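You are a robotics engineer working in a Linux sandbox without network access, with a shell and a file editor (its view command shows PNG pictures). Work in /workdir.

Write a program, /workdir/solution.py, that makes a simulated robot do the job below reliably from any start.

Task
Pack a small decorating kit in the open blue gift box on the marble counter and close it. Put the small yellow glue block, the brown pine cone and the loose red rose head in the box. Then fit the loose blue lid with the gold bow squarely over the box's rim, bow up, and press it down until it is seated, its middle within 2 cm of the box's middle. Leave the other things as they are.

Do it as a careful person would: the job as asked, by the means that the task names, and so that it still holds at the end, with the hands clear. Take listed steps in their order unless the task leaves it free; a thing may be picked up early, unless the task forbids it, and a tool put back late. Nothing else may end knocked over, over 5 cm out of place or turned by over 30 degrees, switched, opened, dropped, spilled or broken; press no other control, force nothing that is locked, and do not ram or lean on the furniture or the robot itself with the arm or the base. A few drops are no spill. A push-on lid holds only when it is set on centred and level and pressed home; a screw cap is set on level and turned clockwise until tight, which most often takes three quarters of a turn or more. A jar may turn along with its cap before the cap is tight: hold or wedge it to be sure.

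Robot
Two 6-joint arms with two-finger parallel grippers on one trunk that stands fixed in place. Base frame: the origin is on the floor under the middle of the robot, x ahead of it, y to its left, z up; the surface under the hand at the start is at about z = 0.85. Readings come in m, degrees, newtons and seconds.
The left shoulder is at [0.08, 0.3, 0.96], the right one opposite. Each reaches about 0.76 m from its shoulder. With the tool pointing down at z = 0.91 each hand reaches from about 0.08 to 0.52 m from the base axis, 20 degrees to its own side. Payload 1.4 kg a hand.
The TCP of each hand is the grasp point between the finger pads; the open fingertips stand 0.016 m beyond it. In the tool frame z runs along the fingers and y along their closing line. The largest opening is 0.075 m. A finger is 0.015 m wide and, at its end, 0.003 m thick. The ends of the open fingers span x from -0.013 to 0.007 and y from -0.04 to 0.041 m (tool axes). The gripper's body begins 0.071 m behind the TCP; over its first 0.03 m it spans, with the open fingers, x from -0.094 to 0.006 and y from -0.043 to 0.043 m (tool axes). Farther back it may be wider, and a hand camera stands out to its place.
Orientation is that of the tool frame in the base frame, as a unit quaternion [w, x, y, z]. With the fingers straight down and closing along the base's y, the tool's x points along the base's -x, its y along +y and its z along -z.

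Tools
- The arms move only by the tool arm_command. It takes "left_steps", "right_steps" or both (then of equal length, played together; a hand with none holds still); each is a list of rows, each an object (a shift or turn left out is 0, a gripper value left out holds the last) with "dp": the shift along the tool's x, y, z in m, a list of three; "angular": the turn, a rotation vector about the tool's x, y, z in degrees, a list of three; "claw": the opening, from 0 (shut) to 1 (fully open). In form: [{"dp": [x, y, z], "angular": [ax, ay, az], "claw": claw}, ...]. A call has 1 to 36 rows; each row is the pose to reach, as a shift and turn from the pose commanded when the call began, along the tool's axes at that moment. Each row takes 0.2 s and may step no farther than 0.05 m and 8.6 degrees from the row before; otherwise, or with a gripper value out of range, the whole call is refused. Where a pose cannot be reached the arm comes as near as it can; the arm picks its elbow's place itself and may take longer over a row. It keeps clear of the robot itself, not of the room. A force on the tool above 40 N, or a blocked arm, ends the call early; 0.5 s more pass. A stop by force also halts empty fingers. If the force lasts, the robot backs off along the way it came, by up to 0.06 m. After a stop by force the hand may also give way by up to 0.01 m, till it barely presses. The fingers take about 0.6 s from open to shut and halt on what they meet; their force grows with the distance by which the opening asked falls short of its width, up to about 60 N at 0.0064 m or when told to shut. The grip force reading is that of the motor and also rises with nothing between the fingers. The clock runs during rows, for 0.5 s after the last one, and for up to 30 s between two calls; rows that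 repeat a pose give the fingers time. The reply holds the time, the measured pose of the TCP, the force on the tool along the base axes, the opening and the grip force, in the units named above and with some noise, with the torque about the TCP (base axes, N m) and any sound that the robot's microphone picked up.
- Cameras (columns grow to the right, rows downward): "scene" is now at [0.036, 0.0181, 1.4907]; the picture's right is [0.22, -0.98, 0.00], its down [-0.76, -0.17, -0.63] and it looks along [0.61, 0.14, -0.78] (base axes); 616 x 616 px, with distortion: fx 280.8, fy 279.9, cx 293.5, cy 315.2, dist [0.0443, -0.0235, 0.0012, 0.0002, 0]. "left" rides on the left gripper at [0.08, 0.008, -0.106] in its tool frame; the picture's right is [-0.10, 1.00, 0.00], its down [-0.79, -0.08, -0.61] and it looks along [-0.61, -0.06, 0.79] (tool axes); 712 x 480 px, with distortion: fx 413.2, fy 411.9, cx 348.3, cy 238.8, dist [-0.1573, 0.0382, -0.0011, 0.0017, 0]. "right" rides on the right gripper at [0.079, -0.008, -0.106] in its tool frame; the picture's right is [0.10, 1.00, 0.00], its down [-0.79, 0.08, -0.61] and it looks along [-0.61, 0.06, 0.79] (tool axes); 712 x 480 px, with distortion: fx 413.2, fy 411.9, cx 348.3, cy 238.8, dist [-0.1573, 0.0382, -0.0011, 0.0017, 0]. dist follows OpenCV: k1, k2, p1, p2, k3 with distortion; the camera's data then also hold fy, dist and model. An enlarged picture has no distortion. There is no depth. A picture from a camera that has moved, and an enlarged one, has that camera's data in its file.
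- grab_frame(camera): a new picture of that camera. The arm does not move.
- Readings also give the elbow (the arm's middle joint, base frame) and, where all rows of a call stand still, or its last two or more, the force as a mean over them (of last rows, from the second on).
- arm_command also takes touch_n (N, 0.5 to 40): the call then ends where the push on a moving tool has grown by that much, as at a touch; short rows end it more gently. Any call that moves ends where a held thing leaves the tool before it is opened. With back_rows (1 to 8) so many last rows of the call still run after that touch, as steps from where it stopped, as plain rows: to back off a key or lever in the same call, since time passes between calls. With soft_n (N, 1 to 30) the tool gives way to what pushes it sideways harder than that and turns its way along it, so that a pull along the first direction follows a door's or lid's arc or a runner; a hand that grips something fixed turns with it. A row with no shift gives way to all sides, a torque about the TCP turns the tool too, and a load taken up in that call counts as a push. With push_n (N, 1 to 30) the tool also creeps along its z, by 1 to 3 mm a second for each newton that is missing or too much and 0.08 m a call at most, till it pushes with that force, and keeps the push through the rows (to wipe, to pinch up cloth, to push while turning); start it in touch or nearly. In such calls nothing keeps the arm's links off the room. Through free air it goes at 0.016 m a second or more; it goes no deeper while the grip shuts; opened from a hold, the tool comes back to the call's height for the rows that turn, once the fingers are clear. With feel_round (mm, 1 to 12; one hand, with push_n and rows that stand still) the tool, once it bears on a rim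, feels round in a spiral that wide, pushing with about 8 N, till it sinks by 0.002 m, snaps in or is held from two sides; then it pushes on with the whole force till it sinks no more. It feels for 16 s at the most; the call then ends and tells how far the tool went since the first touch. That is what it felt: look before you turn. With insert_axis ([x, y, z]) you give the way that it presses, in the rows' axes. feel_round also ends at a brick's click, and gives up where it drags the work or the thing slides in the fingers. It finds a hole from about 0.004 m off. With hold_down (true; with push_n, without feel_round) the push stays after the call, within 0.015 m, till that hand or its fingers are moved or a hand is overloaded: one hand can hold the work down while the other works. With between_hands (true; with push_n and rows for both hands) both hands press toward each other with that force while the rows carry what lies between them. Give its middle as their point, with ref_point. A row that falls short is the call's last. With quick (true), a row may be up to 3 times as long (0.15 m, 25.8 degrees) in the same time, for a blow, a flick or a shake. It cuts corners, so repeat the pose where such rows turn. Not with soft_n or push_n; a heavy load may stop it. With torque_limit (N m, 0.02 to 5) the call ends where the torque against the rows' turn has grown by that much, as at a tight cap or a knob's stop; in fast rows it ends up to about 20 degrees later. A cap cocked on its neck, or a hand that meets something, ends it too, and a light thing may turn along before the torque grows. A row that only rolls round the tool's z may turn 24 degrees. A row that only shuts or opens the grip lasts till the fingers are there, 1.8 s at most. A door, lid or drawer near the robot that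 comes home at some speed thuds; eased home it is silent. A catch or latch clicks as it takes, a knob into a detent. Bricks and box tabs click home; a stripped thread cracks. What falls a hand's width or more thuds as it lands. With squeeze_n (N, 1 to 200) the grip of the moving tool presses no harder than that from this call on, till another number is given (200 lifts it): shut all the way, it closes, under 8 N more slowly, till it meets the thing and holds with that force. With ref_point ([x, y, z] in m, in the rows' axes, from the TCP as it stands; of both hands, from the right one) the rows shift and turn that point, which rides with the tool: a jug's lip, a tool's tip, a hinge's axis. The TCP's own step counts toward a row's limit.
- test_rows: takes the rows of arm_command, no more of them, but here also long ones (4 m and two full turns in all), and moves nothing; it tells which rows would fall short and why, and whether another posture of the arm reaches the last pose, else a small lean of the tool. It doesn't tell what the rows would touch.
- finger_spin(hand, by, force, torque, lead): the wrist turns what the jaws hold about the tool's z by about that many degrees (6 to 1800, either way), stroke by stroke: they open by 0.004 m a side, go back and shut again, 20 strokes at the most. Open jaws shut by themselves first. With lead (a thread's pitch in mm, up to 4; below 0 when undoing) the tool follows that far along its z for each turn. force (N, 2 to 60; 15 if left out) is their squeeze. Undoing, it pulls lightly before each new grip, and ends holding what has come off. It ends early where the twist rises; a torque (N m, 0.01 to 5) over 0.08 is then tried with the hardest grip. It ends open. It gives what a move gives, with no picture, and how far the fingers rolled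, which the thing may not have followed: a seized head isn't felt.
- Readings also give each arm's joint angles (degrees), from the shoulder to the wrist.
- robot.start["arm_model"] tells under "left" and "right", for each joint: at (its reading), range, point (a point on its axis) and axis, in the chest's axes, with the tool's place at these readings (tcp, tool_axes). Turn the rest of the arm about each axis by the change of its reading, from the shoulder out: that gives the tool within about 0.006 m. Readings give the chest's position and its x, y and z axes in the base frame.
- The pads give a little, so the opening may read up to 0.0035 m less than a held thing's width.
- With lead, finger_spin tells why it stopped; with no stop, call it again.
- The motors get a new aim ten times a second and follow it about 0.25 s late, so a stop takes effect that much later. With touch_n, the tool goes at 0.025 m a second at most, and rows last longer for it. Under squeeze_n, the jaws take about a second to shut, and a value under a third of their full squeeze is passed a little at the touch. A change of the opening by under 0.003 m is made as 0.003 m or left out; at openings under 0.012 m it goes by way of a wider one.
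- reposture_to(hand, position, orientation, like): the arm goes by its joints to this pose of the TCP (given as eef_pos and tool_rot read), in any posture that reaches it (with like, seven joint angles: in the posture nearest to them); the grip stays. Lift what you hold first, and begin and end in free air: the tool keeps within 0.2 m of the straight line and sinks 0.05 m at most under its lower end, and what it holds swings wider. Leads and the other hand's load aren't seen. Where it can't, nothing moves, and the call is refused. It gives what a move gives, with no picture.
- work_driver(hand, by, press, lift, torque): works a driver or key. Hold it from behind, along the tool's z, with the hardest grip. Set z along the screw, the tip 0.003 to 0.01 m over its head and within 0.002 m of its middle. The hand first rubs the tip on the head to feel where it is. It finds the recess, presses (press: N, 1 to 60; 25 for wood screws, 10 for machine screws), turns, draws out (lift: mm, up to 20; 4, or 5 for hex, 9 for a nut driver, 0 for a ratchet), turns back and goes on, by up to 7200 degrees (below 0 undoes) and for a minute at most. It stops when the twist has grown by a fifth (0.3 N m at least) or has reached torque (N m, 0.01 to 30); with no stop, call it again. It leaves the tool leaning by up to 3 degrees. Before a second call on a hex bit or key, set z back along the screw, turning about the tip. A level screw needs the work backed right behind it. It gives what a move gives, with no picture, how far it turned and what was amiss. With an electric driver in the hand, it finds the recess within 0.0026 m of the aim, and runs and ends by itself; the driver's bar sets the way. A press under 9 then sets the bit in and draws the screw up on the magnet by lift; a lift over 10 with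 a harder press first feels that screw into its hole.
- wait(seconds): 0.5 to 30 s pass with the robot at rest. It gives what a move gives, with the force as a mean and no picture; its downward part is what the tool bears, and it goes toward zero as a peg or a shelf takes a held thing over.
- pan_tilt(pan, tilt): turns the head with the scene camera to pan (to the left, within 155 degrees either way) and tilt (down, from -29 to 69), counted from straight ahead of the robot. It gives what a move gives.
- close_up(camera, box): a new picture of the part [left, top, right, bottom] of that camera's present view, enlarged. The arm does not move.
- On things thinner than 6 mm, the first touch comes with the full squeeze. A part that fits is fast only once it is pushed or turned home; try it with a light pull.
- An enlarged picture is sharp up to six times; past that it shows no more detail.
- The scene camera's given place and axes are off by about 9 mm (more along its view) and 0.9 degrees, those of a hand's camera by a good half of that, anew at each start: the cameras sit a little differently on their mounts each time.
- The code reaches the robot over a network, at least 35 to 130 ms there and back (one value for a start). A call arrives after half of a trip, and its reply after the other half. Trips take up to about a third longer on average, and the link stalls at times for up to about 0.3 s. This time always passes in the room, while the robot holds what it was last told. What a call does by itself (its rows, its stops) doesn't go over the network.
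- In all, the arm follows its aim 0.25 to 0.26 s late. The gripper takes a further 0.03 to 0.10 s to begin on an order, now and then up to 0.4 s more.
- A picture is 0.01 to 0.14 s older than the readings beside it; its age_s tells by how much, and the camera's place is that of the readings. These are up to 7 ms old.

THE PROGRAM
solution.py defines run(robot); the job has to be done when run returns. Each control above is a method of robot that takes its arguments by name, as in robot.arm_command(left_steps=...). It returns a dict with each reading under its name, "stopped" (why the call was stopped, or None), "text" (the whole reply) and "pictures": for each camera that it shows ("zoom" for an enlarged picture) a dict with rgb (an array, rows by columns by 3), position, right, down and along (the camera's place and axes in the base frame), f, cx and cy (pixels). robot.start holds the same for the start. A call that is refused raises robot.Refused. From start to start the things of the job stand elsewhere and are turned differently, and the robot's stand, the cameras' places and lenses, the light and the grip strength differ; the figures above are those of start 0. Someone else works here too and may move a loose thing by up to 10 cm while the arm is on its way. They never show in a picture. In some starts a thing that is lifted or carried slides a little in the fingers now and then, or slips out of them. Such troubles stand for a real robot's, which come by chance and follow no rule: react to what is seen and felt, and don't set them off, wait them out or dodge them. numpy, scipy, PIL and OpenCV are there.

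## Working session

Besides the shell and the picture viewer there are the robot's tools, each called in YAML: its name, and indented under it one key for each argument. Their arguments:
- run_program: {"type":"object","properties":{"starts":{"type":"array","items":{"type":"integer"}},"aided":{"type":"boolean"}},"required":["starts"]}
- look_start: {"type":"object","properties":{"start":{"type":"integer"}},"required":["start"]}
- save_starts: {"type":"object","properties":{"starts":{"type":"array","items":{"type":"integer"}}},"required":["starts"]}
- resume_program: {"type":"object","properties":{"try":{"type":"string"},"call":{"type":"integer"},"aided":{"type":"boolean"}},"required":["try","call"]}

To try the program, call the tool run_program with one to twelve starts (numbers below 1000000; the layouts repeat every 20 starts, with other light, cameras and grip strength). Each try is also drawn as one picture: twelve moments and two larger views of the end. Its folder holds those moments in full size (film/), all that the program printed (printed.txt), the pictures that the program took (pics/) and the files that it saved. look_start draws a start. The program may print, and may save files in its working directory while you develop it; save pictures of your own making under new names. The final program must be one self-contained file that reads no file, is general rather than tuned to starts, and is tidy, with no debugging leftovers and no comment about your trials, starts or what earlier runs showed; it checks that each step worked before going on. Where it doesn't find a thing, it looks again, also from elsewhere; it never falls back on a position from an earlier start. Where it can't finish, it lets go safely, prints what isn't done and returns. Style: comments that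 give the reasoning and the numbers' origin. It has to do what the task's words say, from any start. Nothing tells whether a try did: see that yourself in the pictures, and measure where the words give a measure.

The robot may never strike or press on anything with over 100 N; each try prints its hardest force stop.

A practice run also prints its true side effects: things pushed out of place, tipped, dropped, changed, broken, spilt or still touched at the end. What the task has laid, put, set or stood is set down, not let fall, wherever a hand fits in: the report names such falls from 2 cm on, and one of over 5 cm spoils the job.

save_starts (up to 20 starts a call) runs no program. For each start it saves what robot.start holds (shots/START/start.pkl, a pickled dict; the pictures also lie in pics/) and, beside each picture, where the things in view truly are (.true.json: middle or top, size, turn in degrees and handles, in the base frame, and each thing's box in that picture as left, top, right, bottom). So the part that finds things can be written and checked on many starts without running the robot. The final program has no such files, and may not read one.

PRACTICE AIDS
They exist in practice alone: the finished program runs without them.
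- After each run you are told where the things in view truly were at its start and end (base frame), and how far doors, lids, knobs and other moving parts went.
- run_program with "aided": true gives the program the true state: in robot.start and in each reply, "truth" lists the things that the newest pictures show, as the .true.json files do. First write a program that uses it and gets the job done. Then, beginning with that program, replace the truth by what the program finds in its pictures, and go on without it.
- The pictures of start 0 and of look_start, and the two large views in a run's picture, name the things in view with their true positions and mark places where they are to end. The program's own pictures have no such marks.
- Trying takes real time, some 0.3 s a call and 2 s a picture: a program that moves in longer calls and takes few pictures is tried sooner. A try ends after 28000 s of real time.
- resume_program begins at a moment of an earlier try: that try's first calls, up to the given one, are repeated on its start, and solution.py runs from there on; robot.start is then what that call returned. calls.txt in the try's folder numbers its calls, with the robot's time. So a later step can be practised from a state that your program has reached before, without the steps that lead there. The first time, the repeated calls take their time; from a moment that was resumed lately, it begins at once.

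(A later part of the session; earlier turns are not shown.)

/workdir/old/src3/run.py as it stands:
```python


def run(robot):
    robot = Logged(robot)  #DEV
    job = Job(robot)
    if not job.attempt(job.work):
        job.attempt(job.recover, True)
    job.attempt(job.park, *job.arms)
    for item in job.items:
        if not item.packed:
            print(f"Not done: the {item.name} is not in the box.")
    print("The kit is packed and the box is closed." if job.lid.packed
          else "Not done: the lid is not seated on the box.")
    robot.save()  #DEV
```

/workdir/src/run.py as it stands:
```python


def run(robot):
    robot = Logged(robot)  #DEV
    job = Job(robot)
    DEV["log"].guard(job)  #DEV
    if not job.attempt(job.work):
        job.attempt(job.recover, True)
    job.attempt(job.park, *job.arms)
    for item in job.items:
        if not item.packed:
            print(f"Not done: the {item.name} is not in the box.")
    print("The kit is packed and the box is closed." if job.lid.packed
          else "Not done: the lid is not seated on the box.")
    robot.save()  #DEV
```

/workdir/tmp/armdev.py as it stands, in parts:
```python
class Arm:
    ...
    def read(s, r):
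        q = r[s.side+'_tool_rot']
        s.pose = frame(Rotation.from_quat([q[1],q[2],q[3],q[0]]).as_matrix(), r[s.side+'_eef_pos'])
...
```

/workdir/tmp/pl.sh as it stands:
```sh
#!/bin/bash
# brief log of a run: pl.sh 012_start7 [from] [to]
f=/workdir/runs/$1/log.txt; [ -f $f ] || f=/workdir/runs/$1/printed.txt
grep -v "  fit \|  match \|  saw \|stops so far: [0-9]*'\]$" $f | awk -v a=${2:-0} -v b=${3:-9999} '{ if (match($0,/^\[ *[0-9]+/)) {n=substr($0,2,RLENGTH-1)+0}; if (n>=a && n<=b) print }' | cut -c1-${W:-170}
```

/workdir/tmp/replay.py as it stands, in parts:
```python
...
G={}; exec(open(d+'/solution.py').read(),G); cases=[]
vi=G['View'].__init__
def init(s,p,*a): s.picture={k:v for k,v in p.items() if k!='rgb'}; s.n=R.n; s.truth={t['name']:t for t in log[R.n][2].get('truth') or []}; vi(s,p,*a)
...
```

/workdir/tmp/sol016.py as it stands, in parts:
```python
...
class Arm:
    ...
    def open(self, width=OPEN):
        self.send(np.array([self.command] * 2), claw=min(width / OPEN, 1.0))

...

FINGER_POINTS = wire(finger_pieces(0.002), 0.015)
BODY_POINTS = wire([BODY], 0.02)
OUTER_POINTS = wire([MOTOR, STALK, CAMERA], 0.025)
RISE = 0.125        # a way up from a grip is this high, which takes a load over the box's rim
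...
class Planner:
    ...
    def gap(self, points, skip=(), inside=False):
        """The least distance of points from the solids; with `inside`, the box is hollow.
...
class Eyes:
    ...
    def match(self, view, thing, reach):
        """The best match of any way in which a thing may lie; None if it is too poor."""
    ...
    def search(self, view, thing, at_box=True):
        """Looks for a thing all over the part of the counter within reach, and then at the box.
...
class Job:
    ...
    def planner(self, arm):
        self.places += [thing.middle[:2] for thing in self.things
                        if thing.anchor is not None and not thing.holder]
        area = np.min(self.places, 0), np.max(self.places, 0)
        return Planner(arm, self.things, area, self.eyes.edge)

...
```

View /workdir/tmp/m.png

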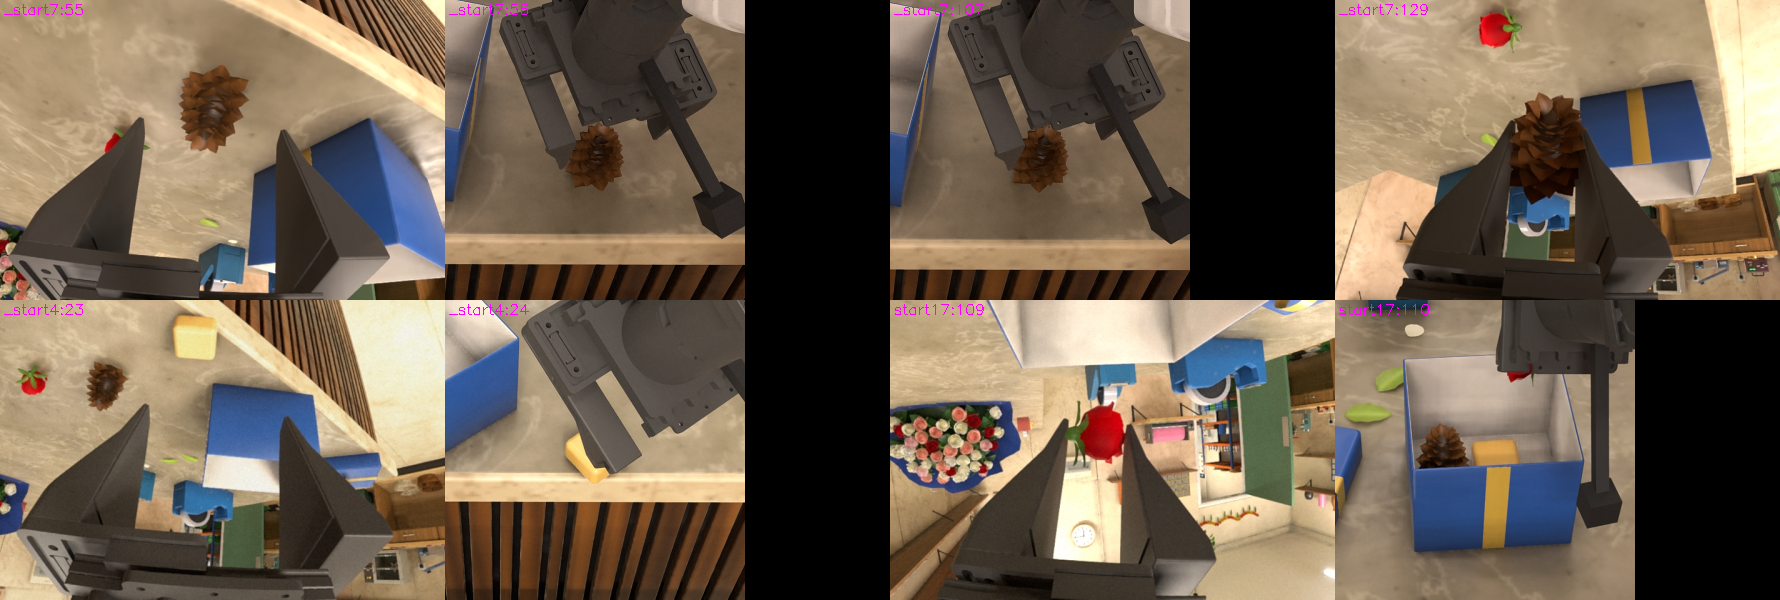

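```bash
cd /workdir && cat > tmp/t39.py <<'EOF'
import pickle,glob,re,os,numpy as np
for d in sorted(glob.glob('/workdir/runs/'+__import__('sys').argv[1]+'*')):
    if not os.path.exists(d+'/log.pkl'): continue
    log=pickle.load(open(d+'/log.pkl','rb')); cur=''; 
    for l in open(d+'/log.txt'):
        if m:=re.search(r'PICK (\w+)',l): cur=m[1]
        elif 'LID plans' in l: cur='lid'
        elif (m:=re.match(r'\[ *(\d+).*  width',l)) and cur==__import__('sys').argv[2]:
            k=int(m[1]); out=[]; t0=log[k][2]['t']; h='right' if 'right_steps' in log[k][1] else 'left'
            for n,kw,r in log[k:k+22]:
                if n=='arm_command':
                    if (kw.get(h+'_steps') or [{}])[0].get('claw',0)>0 or r[h+'_width']<.005: break
                    out.append('%.1f'%(r[h+'_width']*1000))
            print(d[14:],k,'z %.0f'%(log[k][2][h+'_eef_pos'][2]*1000-850),'g',log[k][2][h+'_gripper_force'],*out)
EOF
python tmp/t39.py '01[56]' pine
```

```text
015_start0 106 z 26 g 11.5 36.8 36.8 36.8 36.8 36.8 36.8 36.8 36.7
015_start15 83 z 35 g 9.8 35.2 35.0 35.0 35.0 35.0 35.0 33.6 33.2 33.2 33.2 33.2 33.2 33.2 33.2
015_start7 77 z 22 g 11.6 38.1 37.2 36.4 36.4 36.4 36.4 36.4 36.1
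015_start8 65 z 26 g 13.8 34.5
015_start8 81 z 19 g 10.8 38.4 37.7 35.9 35.9 35.9 35.9 35.9 35.9
016_start17 62 z 27 g 10.2 35.2 34.8 34.8 34.8 34.8 34.8 34.8 34.4 34.4 34.2 34.2 34.2 34.2 34.2
016_start25 62 z 29 g 6.4 36.4 35.1 35.1 35.1 35.1 35.1 35.1 35.2
016_start26 101 z 24 g 9.9 37.6 37.6 37.6 37.6 37.6 37.6 37.6 37.6
016_start29 61 z 27 g 11.2 39.5 39.5 39.3 39.3 39.3 39.3 39.3 39.3
016_start30 64 z 19 g 11.3 38.2 38.2 38.2 38.2 38.2 38.2 38.2 38.2
016_start32 60 z 19 g 10.6 35.4 5.7
016_start32 77 z 17 g 10.4 37.9 37.9 37.9 37.9 37.6 37.6 37.6 37.6
016_start4 66 z 29 g 6.2 37.1 37.1 36.8 36.8 36.8 36.8 36.8 37.1
016_start7 59 z 24 g 11.8 36.4 16.5
016_start7 76 z 22 g 15.4 36.4
016_start7 93 z 24 g 13.5 35.8 20.2
016_start7 110 z 25 g 12.5 36.1 16.2
016_start7 127 z 15 g 12.1 35.0 35.0 35.0 35.0 35.0 35.0 35.0 35.0
```

```bash
cd /workdir && cat > solution.py <<'EOF'
import numpy as np
from scipy.spatial.transform import Rotation
def run(robot):
    R=Rotation.from_quat(np.roll(robot.start["right_tool_rot"],-1)).as_matrix()
    def mv(dz,n=3,**k):
        return robot.arm_command(right_steps=[{"dp":(R.T@[0,0,dz*(i+1)/n]).tolist()} for i in range(n)],**k)
    for sq,dz in [(3,0),(5,0),(10,0),(3,-.004),(5,-.004),(10,-.004),(25,-.004),(3,0)]:
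        if dz: mv(dz)
        for _ in range(2): r=robot.arm_command(right_steps=[{"claw":0.0},{},{}],squeeze_n=sq)
        out=["z%.1f"%(r["right_eef_pos"][2]*1000-850)]
        f=lambda r: out.append("%.1f/%.1f"%(r["right_width"]*1000,r["right_gripper_force"]))
        f(r); r=mv(.02,5); f(r); left=r["stopped"]
        for _ in range(3): f(robot.wait(seconds=6))
        z=robot.wait(seconds=.5)["right_eef_pos"][2]
        mv(robot.start["right_eef_pos"][2]-z+(-.002 if left else 0) if left else -.02-dz*0,5)
        robot.arm_command(right_steps=[{"claw":0.8},{},{}])
        if dz: mv(-dz)
        print(sq,dz,*out,"LEFT" if left else "")
EOF
```

```text
(no output)
```

resume_program:
  try: "016_start7"
  call: 57

```text
start 7: the program ran to its end; ended at 402 s after 80 calls; force stops 0; side effects: none; picture: runs/019_start7/film.png
truly, at the start (base frame, m): glue block middle [0.426, -0.257, 0.861], turned 108.0 degrees; gift box middle [0.513, 0.001, 0.898], turned -15.0 degrees; pine cone middle [0.463, -0.16, 0.878], turned 138.0 degrees; rose head middle [0.559, -0.213, 0.867], turned -25.0 degrees; box lid middle [0.607, 0.201, 0.876], turned -98.0 degrees; fallen leaf middle [0.689, 0.057, 0.852], turned -90.0 degrees; fern bunch middle [0.57, -0.582, 0.894], turned -90.0 degrees; fallen leaf middle [0.74, 0.035, 0.852], turned -40.0 degrees
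truly, at the end (base frame, m): glue block middle [0.532, 0.034, 0.865], turned 168.0 degrees; gift box middle [0.513, 0.002, 0.899], turned -15.0 degrees; pine cone middle [0.468, -0.161, 0.878], turned 133.0 degrees; rose head middle [0.559, -0.213, 0.867], turned -25.0 degrees; box lid middle [0.607, 0.201, 0.876], turned -98.0 degrees; fallen leaf middle [0.741, -0.059, 0.852], turned 60.0 degrees; fallen leaf middle [0.689, 0.057, 0.852], turned -90.0 degrees; fallen leaf middle [0.74, 0.035, 0.852], turned -40.0 degrees; rose petal middle [0.813, 0.016, 0.851], turned -30.0 degrees; fern bunch middle [0.57, -0.582, 0.894], turned -90.0 degrees; rose petal middle [0.672, 0.453, 0.852], turned -100.0 degrees
truly, parts that move: blue tape dispenser roll turns from 0 (shut) to 360 (open) degrees: -0 at the start, -0 to -0 on the way, -0 at the end; blue small tape dispenser roll turns from 0 (shut) to 360 (open) degrees: -0 at the start, -0 to -0 on the way, -0 at the end
3 0 z23.6 37.0/5.6 37.0/6.2 37.0/5.3 37.0/5.0 37.0/5.4 
5 0 z24.0 36.4/8.8 36.4/8.4 36.4/8.2 36.4/9.1 36.4/8.0 
10 0 z23.6 36.4/7.4 36.4/7.3 36.4/6.9 36.4/6.9 36.4/6.7 
3 -0.004 z19.2 38.9/2.4 38.9/3.6 38.9/2.2 38.9/2.8 38.9/2.3 
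5 -0.004 z19.5 38.6/5.3 38.6/4.6 38.6/5.3 38.6/4.2 38.6/4.2 
10 -0.004 z18.7 38.4/12.8 38.4/12.9 38.4/12.7 38.4/12.6 38.4/12.6 
25 -0.004 z20.1 37.2/21.3 36.4/20.8 36.4/20.9 36.4/20.9 36.4/20.6 
3 0 z21.9 37.0/6.3 37.0/6.1 37.0/7.1 37.0/6.6 37.0/6.5
```

```bash
cd /workdir && cp tmp/sol016.py solution.py; W=150 tmp/pl.sh 016_start17 28 146 | grep "TRUE\|DROP" | awk '!s[$0]++' | head -40; cat > tmp/rp2.py <<'EOF'
# rp2.py RUN n,n.. : replay, pickle-free hook: at these call numbers print part-wise gaps under the belief
import sys
src=open('/workdir/tmp/replay.py').read(); exec(src[:src.index("vi=G['View']")])
ns=[int(x) for x in sys.argv[2].split(',')]; say0=G['say']; done=set()
def say(*a):
    if R.n in ns and R.n not in done and a[0].strip()=='err':
        done.add(R.n); job=G['DEV']['job']; arm=next(a for a in job.arms if a.load); P=job.planner(arm); allS=dict(P.solids); c=G['carry']
        parts=dict(fing=G['FINGER_POINTS']+np.sign(G['FINGER_POINTS'])*[0,.5,0]*(arm.width-.002),body=G['BODY_POINTS'],outer=G['OUTER_POINTS'],load=c(arm.held,arm.load.bulk))
        for nm in allS:
            if nm in('far','left','right','lid','bow'): continue
            P.solids={nm:allS[nm]}; print(R.n,nm,{k:round(float(P.gap(c(arm.tool,v),inside=k!='outer'))*1000,1) for k,v in parts.items()})
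        if R.n==max(ns): os._exit(0)
G['say']=say
G['run'](R())
EOF
python -u tmp/rp2.py 016_start17 115,126,138
```

```text
[ 33 sz]     TRUE glue block ([0.554, -0.197, 0.983], 51.0, 0, [0.972, 0.994]) est-true [0.3 1.8 0.6]
[ 33 sz] DROP glue block cost 6.5 uv [ 22.6 -10.8] turn/tip/bank [-19.2   8.6  -1.2] fall 6 tilt 48
[ 36 sz]     TRUE gift box ([0.642, -0.047, 0.898], 94.0, 0, [0.85, 0.947]) est-true [-0.7  2.5  0.3]
[ 42 sz]     TRUE glue block ([0.661, -0.055, 0.878], 94.0, 9, [0.863, 0.892]) est-true [ 1.3  1.5 -0.9]
[ 42 sz]     TRUE gift box ([0.642, -0.047, 0.898], 94.0, 0, [0.85, 0.947]) est-true [-0.7  2.5  0.3]
[ 47 sz]     TRUE glue block ([0.662, -0.055, 0.865], 95.0, 0, [0.854, 0.876]) est-true [2.  1.4 0. ]
[ 56 sz]     TRUE pine cone ([0.652, -0.165, 0.878], -126.0, 0, [0.85, 0.906]) est-true [3.7 0.6 0. ]
[ 59 sz]     TRUE pine cone ([0.652, -0.165, 0.878], -126.0, 0, [0.85, 0.906]) est-true [3.6 0.5 0. ]
[ 65 sz]     TRUE pine cone ([0.635, -0.165, 1.001], -125.0, 2, [0.972, 1.03]) est-true [0.8 1.9 8.1]
[ 65 sz] DROP pine cone cost 13.8 uv [30.4 30.3] turn/tip/bank [-0.7  4.8 -4.3] fall 13 tilt 52
[ 68 sz]     TRUE gift box ([0.642, -0.047, 0.899], 94.0, 0, [0.85, 0.947]) est-true [-0.4  2.5 -0.7]
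[ 77 sz]     TRUE pine cone ([0.622, -0.034, 1.027], -139.0, 4, [0.997, 1.056]) est-true [ 0.2 -0.6  7. ]
[ 77 sz] DROP pine cone cost 17.4 uv [10.7 37. ] turn/tip/bank [11.1  1.1  2.7] fall 11 tilt 49
[ 80 sz]     TRUE gift box ([0.642, -0.047, 0.899], 94.0, 0, [0.85, 0.947]) est-true [-1.4  3.1 -0.7]
[ 86 sz]     TRUE pine cone ([0.659, -0.01, 0.887], -127.0, 7, [0.855, 0.918]) est-true [-6.9  3.9  9.7]
[ 86 sz]     TRUE gift box ([0.643, -0.047, 0.898], 94.0, 0, [0.85, 0.947]) est-true [-2.4  3.1  0.3]
[ 91 sz]     TRUE pine cone ([0.656, -0.01, 0.882], -131.0, 0, [0.854, 0.91]) est-true [-2.3  5.   0. ]
[ 98 sz]     TRUE rose head ([0.617, -0.241, 0.867], 69.0, 0, [0.85, 0.885]) est-true [-2.2  7.7  0. ]
[101 sz]     TRUE rose head ([0.617, -0.241, 0.867], 69.0, 0, [0.85, 0.885]) est-true [-2.2  7.6  0. ]
[107 sz]     TRUE rose head ([0.622, -0.239, 0.989], 66.0, 1, [0.971, 1.007]) est-true [-7.   9.3  1.3]
[107 sz] DROP rose head cost 10.3 uv [-11.5  -4.1] turn/tip/bank [-14.2  -7.5  -0.4] fall 10 tilt 39
[110 sz]     TRUE gift box ([0.643, -0.047, 0.898], 94.0, 0, [0.85, 0.947]) est-true [-4.   4.4  0.3]
[119 sz]     TRUE rose head ([0.585, -0.068, 1.016], 81.0, 1, [0.998, 1.033]) est-true [-12.7   5.9   4.2]
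[119 sz] DROP rose head cost 19.2 uv [-21.5  18.6] turn/tip/bank [ -9.2 -12.2  11.2] fall 11 tilt 38
[122 sz]     TRUE gift box ([0.642, -0.047, 0.898], 94.0, 0, [0.85, 0.947]) est-true [-2.3  4.2  0.3]
[130 sz]     TRUE rose head ([0.591, -0.076, 1.017], 88.0, 13, [0.994, 1.039]) est-true [-7.4  8.   5.1]
[130 sz] DROP rose head cost 18.2 uv [-14.3 -17.8] turn/tip/bank [-19.7  -8.1  -7.1] fall 13 tilt 38
[133 sz]     TRUE gift box ([0.642, -0.049, 0.898], 95.0, 0, [0.85, 0.947]) est-true [-2.8  4.7  0.3]
[139 sz]     TRUE rose head ([0.636, -0.066, 0.888], 76.0, 8, [0.867, 0.908]) est-true [-3.3  6.1  2.1]
[139 sz]     TRUE gift box ([0.642, -0.049, 0.898], 95.0, 0, [0.85, 0.947]) est-true [-2.8  4.7  0.3]
[144 sz]     TRUE rose head ([0.626, -0.071, 0.871], 71.0, 0, [0.854, 0.889]) est-true [4.9 9.  0. ]
Mishap: the hand does not get down into the box.
115 gift box {'fing': 9.7, 'body': 3.3, 'outer': 36.3, 'load': 36.4}
115 glue block {'fing': 11.1, 'body': 99.0, 'outer': 71.9, 'load': 6.4}
115 pine cone {'fing': 1.9, 'body': 99.0, 'outer': 71.9, 'load': 3.0}
Mishap: the hand does not get down into the box.
126 gift box {'fing': 8.2, 'body': 3.9, 'outer': 43.8, 'load': 25.2}
126 glue block {'fing': 21.3, 'body': 97.9, 'outer': 85.3, 'load': 16.8}
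126 pine cone {'fing': 4.7, 'body': 97.9, 'outer': 85.3, 'load': 3.9}
Mishap: the hand does not get down into the box.
138 gift box {'fing': 3.8, 'body': 1.2, 'outer': 34.7, 'load': 27.8}
138 glue block {'fing': 9.4, 'body': 98.2, 'outer': 70.3, 'load': -1.7}
138 pine cone {'fing': 15.2, 'body': 98.2, 'outer': 70.3, 'load': 15.4}
```

```bash
cd /workdir && wc -l src/*.py && cat build.sh
```

```text
  186 src/a_head.py
  114 src/b_kin.py
  192 src/c_things.py
  222 src/d_vis.py
   50 src/dev_log.py
  188 src/e_arm.py
  333 src/f_plan.py
  206 src/g_eyes.py
  390 src/h_job.py
   15 src/run.py
 1896 total
#!/bin/bash
# dev build: ./build.sh [tmp/exp.py] ; final build: ./build.sh final
cd /workdir
if [ "$1" = final ]; then
  cat src/[a-z]_*.py src/run.py | grep -v '#DEV' > solution.py
else
  cat src/[a-z]_*.py src/dev_log.py src/run.py $1 > solution.py
fi
python -m py_compile solution.py && wc -l solution.py
```

```bash
cd /workdir && cat src/a_head.py src/b_kin.py src/c_things.py
```

```text
"""Packs the glue block, the pine cone and the rose head into the gift box and fits its lid.

The joints are soft and their readings are some degrees off, while the lid has only 1.5 mm of
play on the box. So one Kalman filter estimates the cameras' mounts, the joints' offsets and the
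things' places from every picture, and all moves are planned on that estimate against a model of
the hand. Units are metres, radians and newtons; a pose is a 4 x 4 matrix.
"""
from functools import partial
from itertools import permutations, product

import cv2
import numpy as np
from scipy.spatial.transform import Rotation

TABLE = 0.85                             # height of the counter, as given with the robot
UP = np.array([0.0, 0.0, 1.0])
SIDES = np.array([[1.0, 0, 0], [0, 1, 0], [-1, 0, 0], [0, -1, 0]])
DOWN_TOOL = np.diag([-1.0, 1.0, -1.0])   # fingers straight down, closing along y
DEGREE = np.pi / 180


# ---------------------------------------------------------------- poses and numerics

def turn(axis, angle):
    """Rotation matrices about a coordinate axis (0, 1 or 2), for one angle or many."""
    angle = np.asarray(angle, float)
    i, j = (axis + 1) % 3, (axis + 2) % 3
    out = np.zeros(angle.shape + (3, 3))
    out[..., axis, axis] = 1.0
    out[..., i, i] = out[..., j, j] = np.cos(angle)
    out[..., j, i] = np.sin(angle)
    out[..., i, j] = -np.sin(angle)
    return out


def frame(rot=np.eye(3), pos=(0, 0, 0)):
    """Poses from rotations and positions (one or many of either)."""
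    rot, pos = np.asarray(rot, float), np.asarray(pos, float)
    out = np.zeros(np.broadcast_shapes(rot.shape[:-2], pos.shape[:-1]) + (4, 4))
    out[..., :3, :3] = rot
    out[..., :3, 3] = pos
    out[..., 3, 3] = 1.0
    return out


def vectors(*parts):
    return np.stack(np.broadcast_arrays(*parts), -1).astype(float)


def standing(x, y, yaw, height=TABLE):
    return frame(turn(2, yaw), vectors(x, y, height))


def inverse(pose):
    rot = np.swapaxes(pose[..., :3, :3], -1, -2)
    return frame(rot, -(rot @ pose[..., :3, 3:])[..., 0])


def carry(pose, points):
    """Points (n x 3) of a pose's own frame, in the outer frame; for one pose or many."""
    return np.asarray(points) @ np.swapaxes(pose[..., :3, :3], -1, -2) + pose[..., None, :3, 3]


def shifted(pose, shift):
    return frame(pose[..., :3, :3], pose[..., :3, 3] + shift)


def nudged(pose, step):
    """The pose shifted by step[:3] and turned about its own origin by step[3:] (outer axes)."""
    step = np.asarray(step, float)
    rot = Rotation.from_rotvec(step[..., 3:].reshape(-1, 3)).as_matrix()
    return frame(rot.reshape(step.shape[:-1] + (3, 3)) @ pose[..., :3, :3],
                 pose[..., :3, 3] + step[..., :3])


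def difference(goal, pose):
    """The step for which nudged(pose, step) is the goal."""
    rot = Rotation.from_matrix(goal[..., :3, :3] @ np.swapaxes(pose[..., :3, :3], -1, -2))
    return np.concatenate([goal[..., :3, 3] - pose[..., :3, 3], rot.as_rotvec()], -1)


def between(first, last, count=8):
    """A straight way of poses."""
    return nudged(first, np.linspace(0, 1, count)[:, None] * difference(last, first))


def yaw_of(pose):
    return np.arctan2(pose[1, 0], pose[0, 0])


def tilt_of(pose):
    return np.arccos(np.clip(pose[..., 2, 2], -1, 1))


def wrapped(angle, period):
    return (angle + period / 2) % period - period / 2


def norm(vector):
    return np.linalg.norm(vector, axis=-1)


def ramp(value, low, high):
    return np.clip((value - low) / (high - low), 0, 1)


def jacobian(function, size, step=1e-5):
    """A function's value and slope at zero."""
    value = function(np.zeros(size))
    return value, np.stack([(function(step * unit) - value) / step for unit in np.eye(size)], -1)


def cheapest(cost, ranges, rounds):
    """Minimises a cost over ranges by differential evolution; gives the values and their cost.

    The cost takes one array of samples for each range.
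    """
    random = np.random.default_rng(0)
    low, high = np.array(ranges, float).T
    samples = random.uniform(low, high, (15 * rounds, len(low)))
    costs = cost(*samples.T)
    for k in range(rounds):
        order = np.argsort(costs)[:int(120 - 85 * k / rounds)]
        samples, costs = samples[order], costs[order]
        leader, first, second = (samples[random.integers(count, size=len(samples))]
                                 for count in (len(samples) // 5, len(samples), len(samples)))
        step = (leader - samples + first - second) * random.uniform(0.3, 0.9, (len(samples), 1))
        trials = np.clip(samples + step * (random.random(step.shape) < 0.8), low, high)
        trial_costs = cost(*trials.T)
        better = trial_costs < costs
        samples[better], costs[better] = trials[better], trial_costs[better]
    return samples[costs.argmin()], costs.min()


def cheapest_of_three(cost, ranges, rounds, index):
    """The same for a cost with several valleys along one range, which is searched in thirds."""
    ends = np.linspace(*ranges[index], 4)
    return min((cheapest(cost, ranges[:index] + [third] + ranges[index + 1:], rounds)
                for third in zip(ends, ends[1:])), key=lambda found: found[1])


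class Belief:
    """A Kalman filter over named groups of corrections."""

    def __init__(self):
        self.mean, self.cov, self.slots = np.zeros(0), np.zeros((0, 0)), {}

    def __getitem__(self, name):
        return self.mean[self.slots[name]]

    def reset(self, name, spread):
        """Starts a group anew at zero, independent of all the others."""
        if name not in self.slots:
            self.slots[name] = slice(len(self.mean), len(self.mean) + len(spread))
            self.mean, self.cov = (np.pad(a, (0, len(spread))) for a in (self.mean, self.cov))
        slot = self.slots[name]
        self.mean[slot] = self.cov[slot] = self.cov[:, slot] = 0
        self.loosen(name, spread)

    def loosen(self, name, spread):
        self.cov[self.slots[name], self.slots[name]] += np.diag(np.square(spread))

    def learn(self, miss, limit=np.inf):
        """Takes in a measurement; `miss` gives its error under the belief, in its own spreads.

        One that lies more than `limit` spreads from what is expected is refused (False).
        """
        prior = self.mean

        def miss_at(mean):
            self.mean = mean
            return miss()

        mean = prior
        for _ in range(3):
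            value, slope = jacobian(lambda step: miss_at(mean + step), len(mean))
            surprise = slope @ (mean - prior) - value
            weight = np.linalg.inv(slope @ self.cov @ slope.T + np.eye(len(value)))
            gain = self.cov @ slope.T @ weight
            mean = prior + gain @ surprise
        if surprise @ weight @ surprise > limit ** 2:
            self.mean = prior
            return False
        keep = np.eye(len(mean)) - gain @ slope
        self.mean, self.cov = mean, keep @ self.cov @ keep.T + gain @ gain.T
        return True


# ---------------------------------------------------------------- the arm's geometry

class Linkage:
    """Closed-form kinematics of one arm, with the lengths taken from the robot's arm model.

    The arm is a turntable, three parallel pitch joints and a two-joint wrist. A posture holds
    their angles: azimuth, upper arm from upright, elbow's bend, wrist's pitch, swing and roll.
    """

    def __init__(self, start, side):
        model = start["arm_model"][side]
        point, axis = np.array(model["point"]), np.array(model["axis"])
        at, self.range = np.radians(model["at"]), np.radians(model["range"])
        self.base = np.array(start["chest position"]) + [point[0, 0], point[0, 1], point[1, 2]]
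        self.offset = norm(point[1, :2] - point[0, :2])
        self.upper, self.fore = norm(point[3] - point[1]), norm(point[4] - point[3])
        bend = np.arccos((point[3] - point[1]) @ (point[4] - point[3]) / self.upper / self.fore)
        self.straight = at[3] - bend              # the elbow's reading when it is stretched
        wrist = point[6] + axis[6] * ((point[5] - point[6]) @ axis[6])
        self.neck = norm(wrist - point[4])
        self.wrist = np.array(model["tool_axes"]) @ (wrist - model["tcp"]) * [1, 0, 1]

    def posture(self, pose):
        """Postures for tool poses; beyond the reach the elbow's bend comes out negative."""
        rot = pose[..., :3, :3]
        wrist = pose[..., :3, 3] + rot @ self.wrist - self.base
        azimuth = np.arctan2(wrist[..., 1], wrist[..., 0])
        local = turn(2, -azimuth) @ rot @ DOWN_TOOL
        lean = -np.arctan2(local[..., 0, 2], local[..., 2, 2])
        swing = -np.arcsin(np.clip(local[..., 1, 2], -1, 1))
        roll = np.arctan2(local[..., 1, 0], local[..., 1, 1])
        out = norm(wrist[..., :2]) - self.offset - self.neck * np.sin(lean)
        up = wrist[..., 2] + self.neck * np.cos(lean)
        cosine = (out**2 + up**2 - self.upper**2 - self.fore**2) / (2 * self.upper * self.fore)
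        bend = np.arccos(np.clip(cosine, -1, 1))
        upper = np.arctan2(out, up) - np.arctan2(self.fore * np.sin(bend),
                                                 self.upper + self.fore * np.cos(bend))
        return vectors(azimuth, upper, bend - np.arccosh(np.maximum(cosine, 1)),
                       np.pi - lean - upper - bend, swing, roll)

    def room(self, posture):
        """How far the tool may stray before the arm is stretched or a joint at its end."""
        _, _, bend, pitch, swing, roll = np.moveaxis(posture, -1, 0)
        reach = np.sign(bend) * (self.upper + self.fore) * (1 - np.cos(bend / 2))
        # The swing stays 15 degrees short of its end, where two joints of the wrist line up.
        spare = np.min([self.range[3, 1] - self.straight - bend, self.range[6, 1] - abs(roll),
                        self.range[4, 1] - abs(pitch - self.straight),
                        self.range[5, 1] - 105 * DEGREE - abs(swing)], axis=0)
        return np.minimum(reach, 0.15 * spare)    # the hand is about 0.15 m long

    def joints(self, posture):
        """Places of the shoulder, the elbow, the wrist's pitch joint and the wrist's centre."""
        azimuth, slopes = posture[..., :1], np.cumsum(posture[..., 1:4], -1)
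        lengths = np.array([self.upper, self.fore, self.neck])
        out = np.cumsum(np.insert(lengths * np.sin(slopes), 0, self.offset, -1), -1)
        up = np.cumsum(np.insert(lengths * np.cos(slopes), 0, 0, -1), -1)
        return self.base + vectors(out * np.cos(azimuth), out * np.sin(azimuth), up)

    def pose(self, posture):
        azimuth, upper, bend, pitch, swing, roll = np.moveaxis(posture, -1, 0)
        rot = (turn(2, azimuth) @ turn(1, upper + bend + pitch - np.pi) @ turn(0, swing)
               @ turn(2, roll) @ DOWN_TOOL)
        return frame(rot, self.joints(posture)[..., 3, :] - rot @ self.wrist)

    def bearing(self, point):
        """The azimuth of a point, seen from the arm's base."""
        return np.arctan2(point[..., 1] - self.base[1], point[..., 0] - self.base[0])


def pointing(heading, pitch, bank=0.0):
    """Tool axes that close square to a heading and pitch the fingers forward along it.

    `bank` tips the closing line out of the level.
    """
    return turn(2, heading) @ turn(0, bank) @ turn(1, -np.asarray(pitch)) @ DOWN_TOOL


def block(xs, ys, zs):
    """The eight corners of a cuboid."""
    return np.array(list(product(xs, ys, zs)), float)


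# The gripper in tool axes. Opening, fingertips and body are from the robot's description; the
# rest is measured on pictures of the hand. A finger's sections are z, least x and thickness.
OPEN = 0.075
FINGER = np.array([[0.016, -0.008, 0.003], [0.0, -0.015, 0.006], [-0.02, -0.028, 0.012],
                   [-0.04, -0.048, 0.018], [-0.054, -0.09, 0.023], [-0.07, -0.094, 0.023]])
BODY = block((-0.096, 0.008), (-0.045, 0.045), (-0.092, -0.068))
MOTOR = block((-0.074, -0.014), (-0.03, 0.03), (-0.2, -0.092))
STALK = block((-0.014, 0.075), (-0.013, 0.013), (-0.122, -0.108))
CAMERA = carry(frame(turn(1, -38 * DEGREE), (0.088, 0, -0.116)),
               block((-0.015, 0.015), (-0.022, 0.022), (-0.015, 0.015)))
LINK_RADIUS = 0.05


def finger_pieces(width):
    """Both fingers at an opening, as convex pieces of eight corners."""
    return [np.array([[x, sign * (width / 2 + y), z] for z, least, thick in FINGER[k:k + 2]
                      for x in (least, 0.006) for y in (0, thick)])
            for sign in (-1, 1) for k in range(len(FINGER) - 1)]


def wire(pieces, spacing):
    """Points along the edges of pieces of eight corners, thinned out where they crowd."""
    points = np.concatenate([
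        np.linspace(piece[k], piece[k | bit], int(norm(piece[k] - piece[k | bit]) / spacing) + 2)
        for piece in pieces for k in range(8) for bit in (1, 2, 4) if not k & bit])
    kept = []
    for point in points:
        if not kept or norm(np.array(kept) - point).min() > 0.003:
            kept.append(point)
    return np.array(kept)


# ---------------------------------------------------------------- the things

# All sizes are measured on calibrated pictures. A thing's origin is the middle of its foot.
BOX_HALF, BOX_WALL, BOX_HIGH, BOX_FLOOR = 0.0654, 0.00135, 0.0966, 0.004
LID_HALF, LID_HIGH, LID_BEVEL, LID_CORNER = 0.0695, 0.0296, 0.0016, 0.0044
LID_SEAT = 0.071                              # height of the seated lid's foot
RIBBON_HALF, RIBBON_TOP = 0.0091, 0.0303     # the lid's ribbon runs along the lid's x
BOW_SKEW = 9 * DEGREE                        # the loops do not lie quite square to the ribbon
BOW = carry(frame(turn(2, BOW_SKEW)), block((-0.01, 0.01), (-0.042, 0.042), (LID_HIGH, 0.052)))


def rings(*sections):
    """Points on a round body, from its heights and radii."""
    angles = np.arange(12) * np.pi / 6
    return np.concatenate([vectors(r * np.cos(angles), r * np.sin(angles), z) for z, r in sections])


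class Shape:
    """How a thing looks as it lies in one way."""

    period = 0.0      # it looks the same after this turn; 0 if round
    edges = None      # for the exact fit of its pose
    on_box = BOX_FLOOR      # the height at which it comes to rest if it falls over the box

    def spins(self, pose, step):
        """The pose turned about its own z in steps, through all that looks different."""
        return pose @ frame(turn(2, np.arange(-self.period / 2, self.period / 2 + 1e-3, step)))

    def patches(self, eye):
        """Convex pieces that show the thing's colour to an eye, and pieces that interrupt it."""
        return [self.hull], []


class Glue(Shape):
    name, colour, period = "glue block", "yellow", np.pi / 2
    half, high, corner = (0.02, 0.02), 0.022, 0.004
    # The hull is the outline that a camera sees, the bulk is what must be kept clear.
    hull = bulk = np.r_[block((-0.02, 0.02), (-0.017, 0.017), (0.003, 0.019)),
                        block((-0.017, 0.017), (-0.02, 0.02), (0.003, 0.019)),
                        block((-0.017, 0.017), (-0.017, 0.017), (0, 0.022))]
    # Its width between the fingers, the height of the grip, the most bank of the closing line,
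    # the tilt from which it rights itself when let go, and the squeeze.
    width, waist, bank, lean, squeeze = 0.04, 0.013, 5 * DEGREE, 12 * DEGREE, 10.0


class GlueOnEdge(Glue):
    period, half, high, width, waist = np.pi, (0.02, 0.011), 0.04, 0.022, 0.022
    hull = bulk = carry(frame(turn(0, np.pi / 2), (0, 0.011, 0.02)), Glue.hull)


class Cone(Shape):
    name, colour = "pine cone", "brown"
    half, high, corner = (0.022, 0.022), 0.056, 0.022
    hull = rings((0.002, 0.019), (0.011, 0.0215), (0.029, 0.018), (0.046, 0.012), (0.055, 0.002))
    bulk = rings((0.002, 0.02), (0.03, 0.022), (0.056, 0.012))
    width, waist, bank, lean, squeeze = 0.042, 0.024, 10 * DEGREE, 6 * DEGREE, 10.0


class LyingCone(Cone):
    """On its side, with the origin under its thickest part; the taper tips it by 12 degrees."""

    period, half, high = 2 * np.pi, (0.036, 0.022), 0.034
    hull, bulk = (carry(frame(turn(1, 102 * DEGREE), (-0.02, 0, 0.021)), points)
                  for points in (Cone.hull, Cone.bulk))
    waist, bank, lean = 0.016, 20 * DEGREE, 20 * DEGREE


class Rose(Shape):
    name, colour = "rose head", "red"
    half, high, corner = (0.02, 0.02), 0.034, 0.02      # with its sepals
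    hull = rings((0.002, 0.006), (0.01, 0.013), (0.016, 0.0145), (0.025, 0.013), (0.03, 0.006))
    bulk = rings((0.003, 0.015), (0.017, 0.02), (0.034, 0.015))
    # Petals bruise; 2 N is still many times its weight.
    width, waist, bank, lean, squeeze = 0.034, 0.017, 15 * DEGREE, 20 * DEGREE, 2.0


def along(first, last, inward, count):
    """Samples of a straight edge: rows of point, direction and way to the blue side."""
    points = first + np.linspace(0.05, 0.95, count)[:, None] * (last - first)
    return np.c_[points, np.tile(np.r_[(last - first) / norm(last - first), inward], (count, 1))]


class Box(Shape):
    name, colour, period = "gift box", "blue", np.pi / 2
    half, high, corner = (BOX_HALF, BOX_HALF), BOX_HIGH, 0.0
    hull = block((-BOX_HALF, BOX_HALF), (-BOX_HALF, BOX_HALF), (0, BOX_HIGH))

    def patches(self, eye):
        return [self.hull[self.hull @ out > 0] for out in SIDES if eye @ out > BOX_HALF], []

    def edges(self, eye):
        """The edges where the box's blue ends, seen from an eye in the box's frame.

        A far wall shows only its thin blue rim; it is marked by having no blue side.
        """
        facing = SIDES @ eye > BOX_HALF
        rows, top = [], BOX_HIGH * UP
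        for k, out in enumerate(SIDES):
            side = SIDES[(k + 1) % 4]
            left, right = BOX_HALF * (out - side), BOX_HALF * (out + side)
            if facing[k]:
                inner = 1 - BOX_WALL / BOX_HALF
                rows.append(along(inner * left + top, inner * right + top, out - UP, 30))
                rows.append(along(left, right, UP, 16))
            else:
                rows.append(along(left + top, right + top, 0 * out, 30))
            if facing[k] != facing[(k + 1) % 4]:
                rows.append(along(right, right + top, -(out + side), 18))
        return np.concatenate(rows)


class Lid(Shape):
    name, colour, period = "lid", "blue", np.pi
    half, high, corner = (LID_HALF, LID_HALF), LID_HIGH, LID_CORNER
    hull = block((-LID_HALF, LID_HALF), (-LID_HALF, LID_HALF), (0, LID_HIGH))
    bulk, squeeze, on_box = wire([hull], 0.02), 50.0, (LID_SEAT + BOX_HIGH) / 2

    def patches(self, eye):
        return [self.hull], [block((-LID_HALF, LID_HALF), (-RIBBON_HALF, RIBBON_HALF), [LID_HIGH]),
                             BOW]

    def leanings(self, box):
        """For each side round the box, the poses in which the lid may lean on it from there."""
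        for side in np.arange(12) * np.pi / 6:
            poses = np.concatenate([self.spins(frame(turn(2, side) @ turn(1, tilt)), 15 * DEGREE)
                                    for tilt in np.arange(15, 70, 12) * DEGREE])
            lowest = carry(poses, self.hull)[..., 2].min(1)
            yield shifted(poses, box[:3, 3] + 0.11 * turn(2, side)[:, 0] - lowest[:, None] * UP)

    def edges(self, eye):
        """The same as for the box; the lid's top and corners are bevelled."""
        facing = SIDES @ eye > LID_HALF
        rows, core = [], LID_HALF - LID_BEVEL
        for k, out in enumerate(SIDES):
            side = SIDES[(k + 1) % 4]
            if facing[k]:
                middle, inward = LID_HALF * out, UP
            elif (eye - core * out - LID_HIGH * UP) @ (out + UP) > 0:
                middle, inward = LID_HALF * out + (LID_HIGH - LID_BEVEL) * UP, UP - out
            else:
                middle, inward = core * out + LID_HIGH * UP, -out
            edge = along(middle - core * side, middle + core * side, inward, 30)
            rows.append(edge[abs(edge[:, 1]) > RIBBON_HALF + 0.003])
            if facing[k] != facing[(k + 1) % 4]:
                near, far = (out, side) if facing[k] else (side, out)
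                if (eye - LID_HALF * near - core * far) @ (near + far) > 0:
                    near, far = far, near
                corner = LID_HALF * near + (LID_HALF - LID_CORNER) * far
                rows.append(along(corner, corner + (LID_HIGH - LID_BEVEL) * UP, -(out + side), 6))
        if eye[2] > 2 * LID_HIGH:
            for end, out in product(SIDES[::2], SIDES[1::2]):
                start = RIBBON_HALF * out + RIBBON_TOP * UP
                rows.append(along(start + 0.02 * end, start + core * end, out, 8))
        return np.concatenate(rows)


class Thing:
    """The estimate of where a thing is. It also has the attributes of its present shape."""

    def __init__(self, belief, *shapes):
        self.belief, self.shapes, self.shape = belief, shapes, shapes[0]
        self.anchor, self.holder, self.sure, self.packed = None, None, False, False

    def __getattr__(self, name):
        return getattr(self.shape, name)

    @property
    def pose(self):
        pose = nudged(self.anchor, self.belief[self.name])
        return self.holder.tool @ pose if self.holder else pose

    @property
    def middle(self):
        return self.pose[:3, 3] + self.high / 2 * self.pose[:3, 2]

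    def contains(self, point):
        """Whether a point lies within the thing's outline, seen from above."""
        return bool(np.all(abs(carry(inverse(self.pose), [point])[0, :2]) < self.half))

    def stand(self, pose, spread=0.05, height=TABLE):
        """Starts the estimate anew, with the thing standing level near a pose."""
        self.anchor, self.holder = standing(*pose[:2, 3], yaw_of(pose), height), None
        self.belief.reset(self.name, [spread, spread, 0, 0, 0, 20 * spread])
        self.sure = spread < 0.01

    def free(self, pose, spread, holder=None):
        """The same for a thing that may lie anyhow, or that rides in a hand."""
        self.anchor, self.holder = inverse(holder.tool) @ pose if holder else pose, holder
        self.belief.reset(self.name, np.repeat([spread, 20 * spread], 3))
        self.sure = spread < 0.01
```

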